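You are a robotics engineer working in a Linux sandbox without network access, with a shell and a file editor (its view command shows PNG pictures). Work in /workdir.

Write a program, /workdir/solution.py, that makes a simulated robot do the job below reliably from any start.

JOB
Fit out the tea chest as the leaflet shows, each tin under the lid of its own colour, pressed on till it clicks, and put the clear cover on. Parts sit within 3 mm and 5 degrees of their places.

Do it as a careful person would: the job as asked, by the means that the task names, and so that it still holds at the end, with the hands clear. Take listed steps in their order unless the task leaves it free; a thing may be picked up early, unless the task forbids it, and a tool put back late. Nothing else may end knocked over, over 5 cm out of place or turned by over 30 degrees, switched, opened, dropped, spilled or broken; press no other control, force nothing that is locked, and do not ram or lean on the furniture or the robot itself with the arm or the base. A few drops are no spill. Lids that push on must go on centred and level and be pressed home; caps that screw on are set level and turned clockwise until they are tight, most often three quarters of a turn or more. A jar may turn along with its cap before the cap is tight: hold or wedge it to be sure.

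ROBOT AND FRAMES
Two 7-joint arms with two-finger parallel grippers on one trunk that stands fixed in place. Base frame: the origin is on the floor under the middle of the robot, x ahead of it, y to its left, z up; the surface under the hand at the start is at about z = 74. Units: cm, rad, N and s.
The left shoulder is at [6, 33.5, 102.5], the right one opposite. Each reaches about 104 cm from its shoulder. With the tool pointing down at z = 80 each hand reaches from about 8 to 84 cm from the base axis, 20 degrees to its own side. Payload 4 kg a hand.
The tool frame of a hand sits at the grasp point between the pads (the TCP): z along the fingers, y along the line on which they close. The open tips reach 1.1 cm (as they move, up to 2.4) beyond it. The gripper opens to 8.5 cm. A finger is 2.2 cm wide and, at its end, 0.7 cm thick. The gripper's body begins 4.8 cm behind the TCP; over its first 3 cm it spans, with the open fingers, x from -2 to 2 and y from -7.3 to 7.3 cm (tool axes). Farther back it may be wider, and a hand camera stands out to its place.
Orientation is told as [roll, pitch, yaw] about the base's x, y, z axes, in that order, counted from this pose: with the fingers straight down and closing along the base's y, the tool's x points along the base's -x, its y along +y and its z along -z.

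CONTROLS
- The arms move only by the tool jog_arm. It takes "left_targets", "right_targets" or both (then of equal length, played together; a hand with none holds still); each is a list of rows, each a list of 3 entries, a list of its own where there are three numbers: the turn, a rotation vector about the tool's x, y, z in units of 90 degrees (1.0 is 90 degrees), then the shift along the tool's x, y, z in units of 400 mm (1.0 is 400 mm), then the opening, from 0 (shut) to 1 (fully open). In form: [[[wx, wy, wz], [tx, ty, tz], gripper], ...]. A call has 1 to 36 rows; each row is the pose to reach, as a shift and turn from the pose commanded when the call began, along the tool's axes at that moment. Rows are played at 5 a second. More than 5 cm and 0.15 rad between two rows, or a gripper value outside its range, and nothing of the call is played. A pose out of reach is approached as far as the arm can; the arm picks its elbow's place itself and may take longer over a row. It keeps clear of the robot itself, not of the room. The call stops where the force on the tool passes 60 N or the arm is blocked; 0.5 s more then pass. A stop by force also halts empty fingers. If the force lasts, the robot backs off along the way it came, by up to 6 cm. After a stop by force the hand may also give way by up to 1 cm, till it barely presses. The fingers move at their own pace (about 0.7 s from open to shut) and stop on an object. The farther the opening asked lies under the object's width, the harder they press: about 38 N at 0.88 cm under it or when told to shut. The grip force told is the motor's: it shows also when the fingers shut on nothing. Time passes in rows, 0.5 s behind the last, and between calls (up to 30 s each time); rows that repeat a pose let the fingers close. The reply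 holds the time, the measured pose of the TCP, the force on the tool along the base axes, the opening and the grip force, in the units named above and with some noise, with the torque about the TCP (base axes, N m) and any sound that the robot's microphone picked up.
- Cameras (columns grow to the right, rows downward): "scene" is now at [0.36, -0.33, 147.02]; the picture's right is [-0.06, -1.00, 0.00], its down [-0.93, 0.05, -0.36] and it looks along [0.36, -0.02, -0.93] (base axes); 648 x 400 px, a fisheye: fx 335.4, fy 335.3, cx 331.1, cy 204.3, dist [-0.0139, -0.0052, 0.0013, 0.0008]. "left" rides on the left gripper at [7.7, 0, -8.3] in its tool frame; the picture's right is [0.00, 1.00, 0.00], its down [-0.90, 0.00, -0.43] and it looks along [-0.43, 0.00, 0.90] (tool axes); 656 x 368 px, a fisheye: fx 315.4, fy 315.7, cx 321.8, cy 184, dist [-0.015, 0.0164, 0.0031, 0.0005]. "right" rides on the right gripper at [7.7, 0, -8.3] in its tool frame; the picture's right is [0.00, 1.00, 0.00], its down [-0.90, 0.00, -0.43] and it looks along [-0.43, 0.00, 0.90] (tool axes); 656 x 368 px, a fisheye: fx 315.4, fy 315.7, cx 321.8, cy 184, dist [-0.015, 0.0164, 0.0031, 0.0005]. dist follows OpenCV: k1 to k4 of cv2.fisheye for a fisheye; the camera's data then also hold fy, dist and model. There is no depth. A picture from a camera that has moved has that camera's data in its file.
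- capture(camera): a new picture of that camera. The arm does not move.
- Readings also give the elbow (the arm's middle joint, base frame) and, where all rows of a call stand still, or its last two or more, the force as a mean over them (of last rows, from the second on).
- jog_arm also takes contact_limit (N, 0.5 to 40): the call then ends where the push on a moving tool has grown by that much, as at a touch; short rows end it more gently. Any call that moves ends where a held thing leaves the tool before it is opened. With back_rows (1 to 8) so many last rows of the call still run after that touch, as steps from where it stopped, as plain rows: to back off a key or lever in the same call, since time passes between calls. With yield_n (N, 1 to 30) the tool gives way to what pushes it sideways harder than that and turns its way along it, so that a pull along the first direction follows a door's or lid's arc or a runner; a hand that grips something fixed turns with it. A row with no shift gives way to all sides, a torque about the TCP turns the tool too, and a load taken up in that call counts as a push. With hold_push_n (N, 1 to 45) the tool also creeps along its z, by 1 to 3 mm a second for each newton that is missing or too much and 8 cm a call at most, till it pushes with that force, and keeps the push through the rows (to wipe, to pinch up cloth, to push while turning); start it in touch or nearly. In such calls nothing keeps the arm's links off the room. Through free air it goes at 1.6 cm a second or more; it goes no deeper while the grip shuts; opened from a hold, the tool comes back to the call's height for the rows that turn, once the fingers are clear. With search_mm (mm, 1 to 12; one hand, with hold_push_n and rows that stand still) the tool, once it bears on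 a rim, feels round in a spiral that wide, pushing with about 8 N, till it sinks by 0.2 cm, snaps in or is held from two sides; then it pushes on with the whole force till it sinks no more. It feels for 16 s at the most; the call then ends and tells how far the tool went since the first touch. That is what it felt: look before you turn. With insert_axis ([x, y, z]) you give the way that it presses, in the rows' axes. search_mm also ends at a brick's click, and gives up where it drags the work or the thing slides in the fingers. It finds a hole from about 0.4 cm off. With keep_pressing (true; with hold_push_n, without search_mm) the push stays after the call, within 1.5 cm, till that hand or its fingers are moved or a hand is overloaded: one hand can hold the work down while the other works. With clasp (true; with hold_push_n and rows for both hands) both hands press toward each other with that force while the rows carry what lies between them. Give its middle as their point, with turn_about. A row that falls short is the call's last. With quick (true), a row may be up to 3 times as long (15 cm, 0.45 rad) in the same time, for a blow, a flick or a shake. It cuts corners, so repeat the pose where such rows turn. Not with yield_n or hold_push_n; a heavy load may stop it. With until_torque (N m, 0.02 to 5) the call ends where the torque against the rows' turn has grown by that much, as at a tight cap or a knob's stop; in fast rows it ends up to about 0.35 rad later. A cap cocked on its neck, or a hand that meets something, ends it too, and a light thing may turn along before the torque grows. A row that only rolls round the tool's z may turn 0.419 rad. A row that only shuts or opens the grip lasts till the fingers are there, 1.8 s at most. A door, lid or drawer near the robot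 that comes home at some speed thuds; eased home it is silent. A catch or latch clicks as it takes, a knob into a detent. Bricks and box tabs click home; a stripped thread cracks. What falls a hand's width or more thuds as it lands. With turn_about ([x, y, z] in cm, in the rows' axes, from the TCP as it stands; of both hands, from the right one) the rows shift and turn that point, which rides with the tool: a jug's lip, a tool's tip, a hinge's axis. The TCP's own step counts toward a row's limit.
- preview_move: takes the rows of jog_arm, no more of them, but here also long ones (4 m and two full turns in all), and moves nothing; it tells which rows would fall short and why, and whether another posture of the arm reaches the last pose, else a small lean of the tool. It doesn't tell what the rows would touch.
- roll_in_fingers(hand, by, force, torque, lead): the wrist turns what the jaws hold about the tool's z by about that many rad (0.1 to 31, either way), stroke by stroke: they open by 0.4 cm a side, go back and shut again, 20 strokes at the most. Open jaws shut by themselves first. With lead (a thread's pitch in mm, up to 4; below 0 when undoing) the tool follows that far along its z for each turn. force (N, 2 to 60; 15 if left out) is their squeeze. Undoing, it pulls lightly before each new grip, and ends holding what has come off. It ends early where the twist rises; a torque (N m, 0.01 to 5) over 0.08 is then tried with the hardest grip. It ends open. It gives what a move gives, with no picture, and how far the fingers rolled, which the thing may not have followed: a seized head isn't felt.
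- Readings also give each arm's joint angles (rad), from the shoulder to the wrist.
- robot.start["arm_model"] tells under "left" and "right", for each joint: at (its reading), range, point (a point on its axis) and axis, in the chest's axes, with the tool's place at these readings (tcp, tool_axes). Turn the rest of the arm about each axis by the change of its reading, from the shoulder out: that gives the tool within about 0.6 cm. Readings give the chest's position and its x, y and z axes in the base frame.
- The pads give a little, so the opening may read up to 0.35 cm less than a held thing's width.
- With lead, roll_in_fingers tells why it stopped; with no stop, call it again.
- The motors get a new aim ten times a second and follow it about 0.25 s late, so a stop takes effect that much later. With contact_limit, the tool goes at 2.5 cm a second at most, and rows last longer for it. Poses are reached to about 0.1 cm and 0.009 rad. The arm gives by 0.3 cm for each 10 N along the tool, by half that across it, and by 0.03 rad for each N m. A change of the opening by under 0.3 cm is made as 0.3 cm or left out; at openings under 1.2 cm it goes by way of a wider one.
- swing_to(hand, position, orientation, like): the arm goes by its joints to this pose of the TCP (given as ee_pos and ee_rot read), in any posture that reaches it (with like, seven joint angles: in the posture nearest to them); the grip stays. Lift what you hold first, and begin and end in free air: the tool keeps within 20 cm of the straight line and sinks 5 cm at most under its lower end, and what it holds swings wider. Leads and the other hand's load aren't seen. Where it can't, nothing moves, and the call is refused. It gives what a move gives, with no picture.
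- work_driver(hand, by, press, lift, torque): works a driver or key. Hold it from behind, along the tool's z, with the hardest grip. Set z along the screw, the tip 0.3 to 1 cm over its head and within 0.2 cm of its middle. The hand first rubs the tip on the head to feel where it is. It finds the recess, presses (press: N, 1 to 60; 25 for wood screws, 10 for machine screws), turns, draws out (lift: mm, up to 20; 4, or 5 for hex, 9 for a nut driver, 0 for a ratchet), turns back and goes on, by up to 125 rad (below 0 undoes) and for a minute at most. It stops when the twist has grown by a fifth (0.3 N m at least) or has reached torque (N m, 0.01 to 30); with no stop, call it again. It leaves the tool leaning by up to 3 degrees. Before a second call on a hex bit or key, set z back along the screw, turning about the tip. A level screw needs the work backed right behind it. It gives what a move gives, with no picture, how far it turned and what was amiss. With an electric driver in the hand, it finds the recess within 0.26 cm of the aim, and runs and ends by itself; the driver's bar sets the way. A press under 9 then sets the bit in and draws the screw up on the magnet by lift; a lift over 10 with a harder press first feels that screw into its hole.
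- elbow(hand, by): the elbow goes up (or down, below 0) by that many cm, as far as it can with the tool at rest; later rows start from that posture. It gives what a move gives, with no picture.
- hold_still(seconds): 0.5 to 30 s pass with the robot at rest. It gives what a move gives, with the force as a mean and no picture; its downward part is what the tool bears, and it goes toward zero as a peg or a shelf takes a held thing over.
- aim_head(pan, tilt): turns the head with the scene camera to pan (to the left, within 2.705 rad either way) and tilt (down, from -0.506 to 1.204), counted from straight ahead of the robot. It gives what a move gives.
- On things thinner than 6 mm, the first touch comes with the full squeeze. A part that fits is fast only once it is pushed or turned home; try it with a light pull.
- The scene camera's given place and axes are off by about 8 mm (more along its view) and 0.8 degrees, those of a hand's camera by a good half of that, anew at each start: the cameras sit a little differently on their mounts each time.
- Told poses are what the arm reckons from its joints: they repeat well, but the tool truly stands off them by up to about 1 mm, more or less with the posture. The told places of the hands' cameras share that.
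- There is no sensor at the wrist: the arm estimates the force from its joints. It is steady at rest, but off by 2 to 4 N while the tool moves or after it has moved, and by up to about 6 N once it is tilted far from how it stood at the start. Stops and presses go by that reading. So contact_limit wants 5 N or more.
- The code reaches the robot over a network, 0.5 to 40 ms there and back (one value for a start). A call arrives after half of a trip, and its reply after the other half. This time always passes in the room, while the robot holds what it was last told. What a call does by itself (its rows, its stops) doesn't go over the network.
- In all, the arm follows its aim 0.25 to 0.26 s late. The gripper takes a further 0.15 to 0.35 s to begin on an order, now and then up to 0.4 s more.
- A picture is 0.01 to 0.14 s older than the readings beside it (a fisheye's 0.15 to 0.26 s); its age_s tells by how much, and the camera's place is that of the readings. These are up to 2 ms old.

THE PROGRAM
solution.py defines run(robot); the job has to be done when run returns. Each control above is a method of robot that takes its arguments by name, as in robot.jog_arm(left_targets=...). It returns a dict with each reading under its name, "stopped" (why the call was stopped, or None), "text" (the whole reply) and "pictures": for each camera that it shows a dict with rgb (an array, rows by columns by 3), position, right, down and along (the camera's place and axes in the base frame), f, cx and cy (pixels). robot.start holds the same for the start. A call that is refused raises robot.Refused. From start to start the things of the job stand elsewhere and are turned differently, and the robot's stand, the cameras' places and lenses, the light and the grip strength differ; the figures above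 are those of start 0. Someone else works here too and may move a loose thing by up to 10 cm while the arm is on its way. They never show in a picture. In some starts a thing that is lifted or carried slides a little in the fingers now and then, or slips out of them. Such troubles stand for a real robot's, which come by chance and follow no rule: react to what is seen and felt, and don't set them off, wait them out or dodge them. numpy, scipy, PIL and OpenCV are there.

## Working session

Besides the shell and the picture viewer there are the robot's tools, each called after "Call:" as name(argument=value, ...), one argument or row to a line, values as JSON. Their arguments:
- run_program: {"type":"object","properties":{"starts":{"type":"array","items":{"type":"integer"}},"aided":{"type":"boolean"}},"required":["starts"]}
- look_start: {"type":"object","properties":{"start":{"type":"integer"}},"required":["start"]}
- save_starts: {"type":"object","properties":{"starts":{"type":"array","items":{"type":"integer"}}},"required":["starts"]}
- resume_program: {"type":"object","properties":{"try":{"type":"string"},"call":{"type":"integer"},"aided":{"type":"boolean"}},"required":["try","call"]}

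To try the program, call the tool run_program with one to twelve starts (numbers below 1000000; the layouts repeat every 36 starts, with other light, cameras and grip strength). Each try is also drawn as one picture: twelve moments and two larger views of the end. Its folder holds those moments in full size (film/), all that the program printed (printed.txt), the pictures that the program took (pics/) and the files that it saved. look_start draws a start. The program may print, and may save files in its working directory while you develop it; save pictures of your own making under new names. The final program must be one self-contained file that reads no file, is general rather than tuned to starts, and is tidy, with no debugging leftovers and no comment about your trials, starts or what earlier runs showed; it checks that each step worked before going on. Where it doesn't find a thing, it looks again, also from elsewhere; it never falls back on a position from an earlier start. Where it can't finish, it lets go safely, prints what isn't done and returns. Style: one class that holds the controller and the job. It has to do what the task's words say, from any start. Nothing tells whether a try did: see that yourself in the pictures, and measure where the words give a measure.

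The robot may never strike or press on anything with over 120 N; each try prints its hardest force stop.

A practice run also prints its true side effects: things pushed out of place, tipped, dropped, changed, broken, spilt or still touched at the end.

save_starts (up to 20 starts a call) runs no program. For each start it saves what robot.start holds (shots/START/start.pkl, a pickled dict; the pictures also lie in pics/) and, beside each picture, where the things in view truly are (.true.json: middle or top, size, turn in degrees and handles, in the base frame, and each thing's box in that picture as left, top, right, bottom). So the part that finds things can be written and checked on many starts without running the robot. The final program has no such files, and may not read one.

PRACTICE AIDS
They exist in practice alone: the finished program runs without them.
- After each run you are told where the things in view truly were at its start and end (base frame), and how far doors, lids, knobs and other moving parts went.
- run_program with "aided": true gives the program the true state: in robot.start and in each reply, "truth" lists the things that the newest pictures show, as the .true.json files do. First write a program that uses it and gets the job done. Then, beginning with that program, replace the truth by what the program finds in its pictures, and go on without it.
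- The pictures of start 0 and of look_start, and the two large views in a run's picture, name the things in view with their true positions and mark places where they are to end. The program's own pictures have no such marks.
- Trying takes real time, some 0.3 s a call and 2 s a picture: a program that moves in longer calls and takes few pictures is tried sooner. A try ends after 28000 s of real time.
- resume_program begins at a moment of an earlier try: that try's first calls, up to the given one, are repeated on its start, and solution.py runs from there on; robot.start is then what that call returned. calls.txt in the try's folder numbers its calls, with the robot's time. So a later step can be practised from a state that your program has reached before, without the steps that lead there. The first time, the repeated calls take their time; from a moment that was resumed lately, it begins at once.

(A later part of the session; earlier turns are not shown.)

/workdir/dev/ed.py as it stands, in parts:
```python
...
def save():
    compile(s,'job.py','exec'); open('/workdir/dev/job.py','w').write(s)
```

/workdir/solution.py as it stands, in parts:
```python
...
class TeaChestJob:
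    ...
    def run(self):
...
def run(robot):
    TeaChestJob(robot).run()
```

```bash
cd /workdir && python3 - <<'EOF'
import glob,os
from PIL import Image, ImageDraw
def seq(n):
    d=f'runs/057_start{n}'
    L=[l.split() for l in open(d+'/calls.txt')]
    P=[p for p in sorted(glob.glob(d+'/pics/*.png'),key=lambda f:int(os.path.basename(f).split('_')[0])) if not os.path.basename(p).startswith('000')]
    out=[];run=[];prev=0
    for l in L:
        t=float(l[1])
        if l[3]=='capture': out.append(run); run=[]
        else: run.append(round(t-prev,1))
        prev=t
    print(n,len(out),len(P))
    return out,P
def find(out,pat):
    n=[len(r) for r in out]
    return [i for i in range(len(n)) if n[i:i+len(pat)]==pat]
rows=[]
for n,pat in((1034,[5,1,1,1,5,5,9]),(1035,[1,6,1,9,5,5]),(1038,[1,6,5,5,1]),(1042,[1,10,5,5,1]),(1042,[2,9,5,5,1]),(1043,[2,10,5,5,1]),(1043,[5,5,1,6,1,1])):
    out,P=seq(n); i=find(out,pat)[0]
    for k in range(i,i+len(pat)): print('   ',os.path.basename(P[k]),out[k])
    rows.append((n,P[i:i+6]))
w,h=394,221
S=Image.new('RGB',(w*6,h*len(rows)))
for r,(n,ps) in enumerate(rows):
    for c,p in enumerate(ps):
        im=Image.open(p).convert('RGB').resize((w,h)); ImageDraw.Draw(im).text((5,5),f'{n} '+os.path.basename(p),fill=(255,0,0)); S.paste(im,(c*w,r*h))
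S.save('/tmp/anom.png')
EOF
sed -n '1555,1586p' solution.py
```

```text
1034 101 101
    354_right.png [3.5, 1.3, 1.5, 1.2, 3.7]
    356_right.png [1.5]
    358_right.png [1.6]
    360_right.png [1.6]
    367_right.png [4.3, 3.3, 1.8, 1.1, 3.3]
    373_right.png [3.4, 1.3, 1.5, 1.2, 2.7]
    383_right.png [1.7, 1.9, 1.3, 1.1, 1.8, 1.1, 4.0, 1.5, 1.8]
1035 93 93
    190_left.png [6.2]
    198_left.png [2.5, 1.4, 1.3, 1.3, 0.7, 7.0]
    201_left.png [6.6]
    212_left.png [3.4, 1.4, 1.5, 1.1, 7.2, 3.4, 1.4, 1.1, 5.7]
    219_left.png [2.8, 1.4, 1.3, 1.1, 3.3]
    225_left.png [1.2, 3.1, 1.3, 1.1, 1.8]
1038 89 89
    077_left.png [4.8]
    085_left.png [3.7, 1.7, 1.3, 1.1, 0.7, 3.3]
    093_left.png [2.6, 1.7, 1.3, 1.1, 4.5]
    100_left.png [1.0, 5.4, 1.3, 1.1, 1.9]
    102_left.png [1.7]
1042 94 94
    154_left.png [5.4]
    167_right.png [3.3, 1.3, 1.6, 1.1, 8.6, 3.4, 1.3, 1.2, 6.7, 3.7]
    173_right.png [2.9, 1.3, 1.6, 1.1, 3.4]
    180_right.png [1.3, 2.8, 1.7, 1.2, 1.8]
    182_right.png [1.8]
1042 94 94
    406_left.png [4.9, 5.9]
    416_left.png [3.3, 1.8, 1.5, 1.2, 8.7, 3.7, 1.4, 1.1, 2.9]
    423_left.png [3.3, 1.8, 1.5, 1.2, 4.5]
    429_left.png [1.2, 2.8, 1.1, 1.2, 2.2]
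    431_left.png [1.9]
1043 96 96
    155_left.png [5.4, 4.3]
    168_right.png [2.9, 1.3, 1.8, 1.1, 6.4, 3.5, 1.4, 1.1, 5.8, 5.2]
    175_right.png [2.5, 1.3, 1.4, 1.1, 3.8]
    182_right.png [1.3, 2.7, 2.0, 1.2, 1.5]
    184_right.png [1.8]
1043 96 96
    407_left.png [3.2, 1.7, 1.6, 1.1, 5.6]
    414_left.png [1.3, 2.7, 1.2, 1.1, 2.0]
    416_left.png [1.8]
    423_right.png [8.6, 4.3, 2.2, 1.9, 2.2, 2.3]
    425_right.png [1.8]
    427_right.png [5.4]
    def line_up(self, hand, part):
        """Hold the part over its place and measure both; gives the pose to bring it to, or None."""
        def effort(home):
            pose = self.chest.pose @ home @ inv(part.grip)
            twist = self.twist(hand, pose)
            return self.reach_cost(hand, pose, 5) + 0.15 * (abs(twist - now) + abs(twist - PI))

        now = self.twist(hand, self.tool(hand))
        home, chest_seen = min(self.homes(part), key=effort), False
        for attempt in range(4):
            hover = self.raised(self.chest.pose @ home @ inv(part.grip), DEPTH[part.kind] + 2.5 + 1.5 * attempt)
            if part.kind in ("lid", "cover"):
                hover = self.raised(hover, 1.0) @ self.frame(x=-3.0 if part.kind == "lid" else 5.0)
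            self.travel(hand, self.within_reach(hand, hover))
            if not self.holds(hand):
                break
            view = self.look(hand)
            seen = part.kind in HALF_LENGTH or self.measure_grip(view, part)
            chest_seen = self.measure_chest([self.past_load(view)]) or chest_seen
            target = self.chest.pose @ home
            if part.kind == "lid" and chest_seen:
                tin = self.tins[part.colour]
                pose, share = self.fit_level([view], tin, tin.pose)
                tin.pose, seen = (pose, seen) if share > SEEN else (tin.pose, False)
                target[:2, 3] = tin.pose[:2, 3]
            if not chest_seen:
                chest_seen = self.find_anywhere(hand, self.chest)
            elif seen or attempt > 1 and part.jams:
                return target
        part.jams += self.held[hand] is not None
        return None
```

View /tmp/anom.png

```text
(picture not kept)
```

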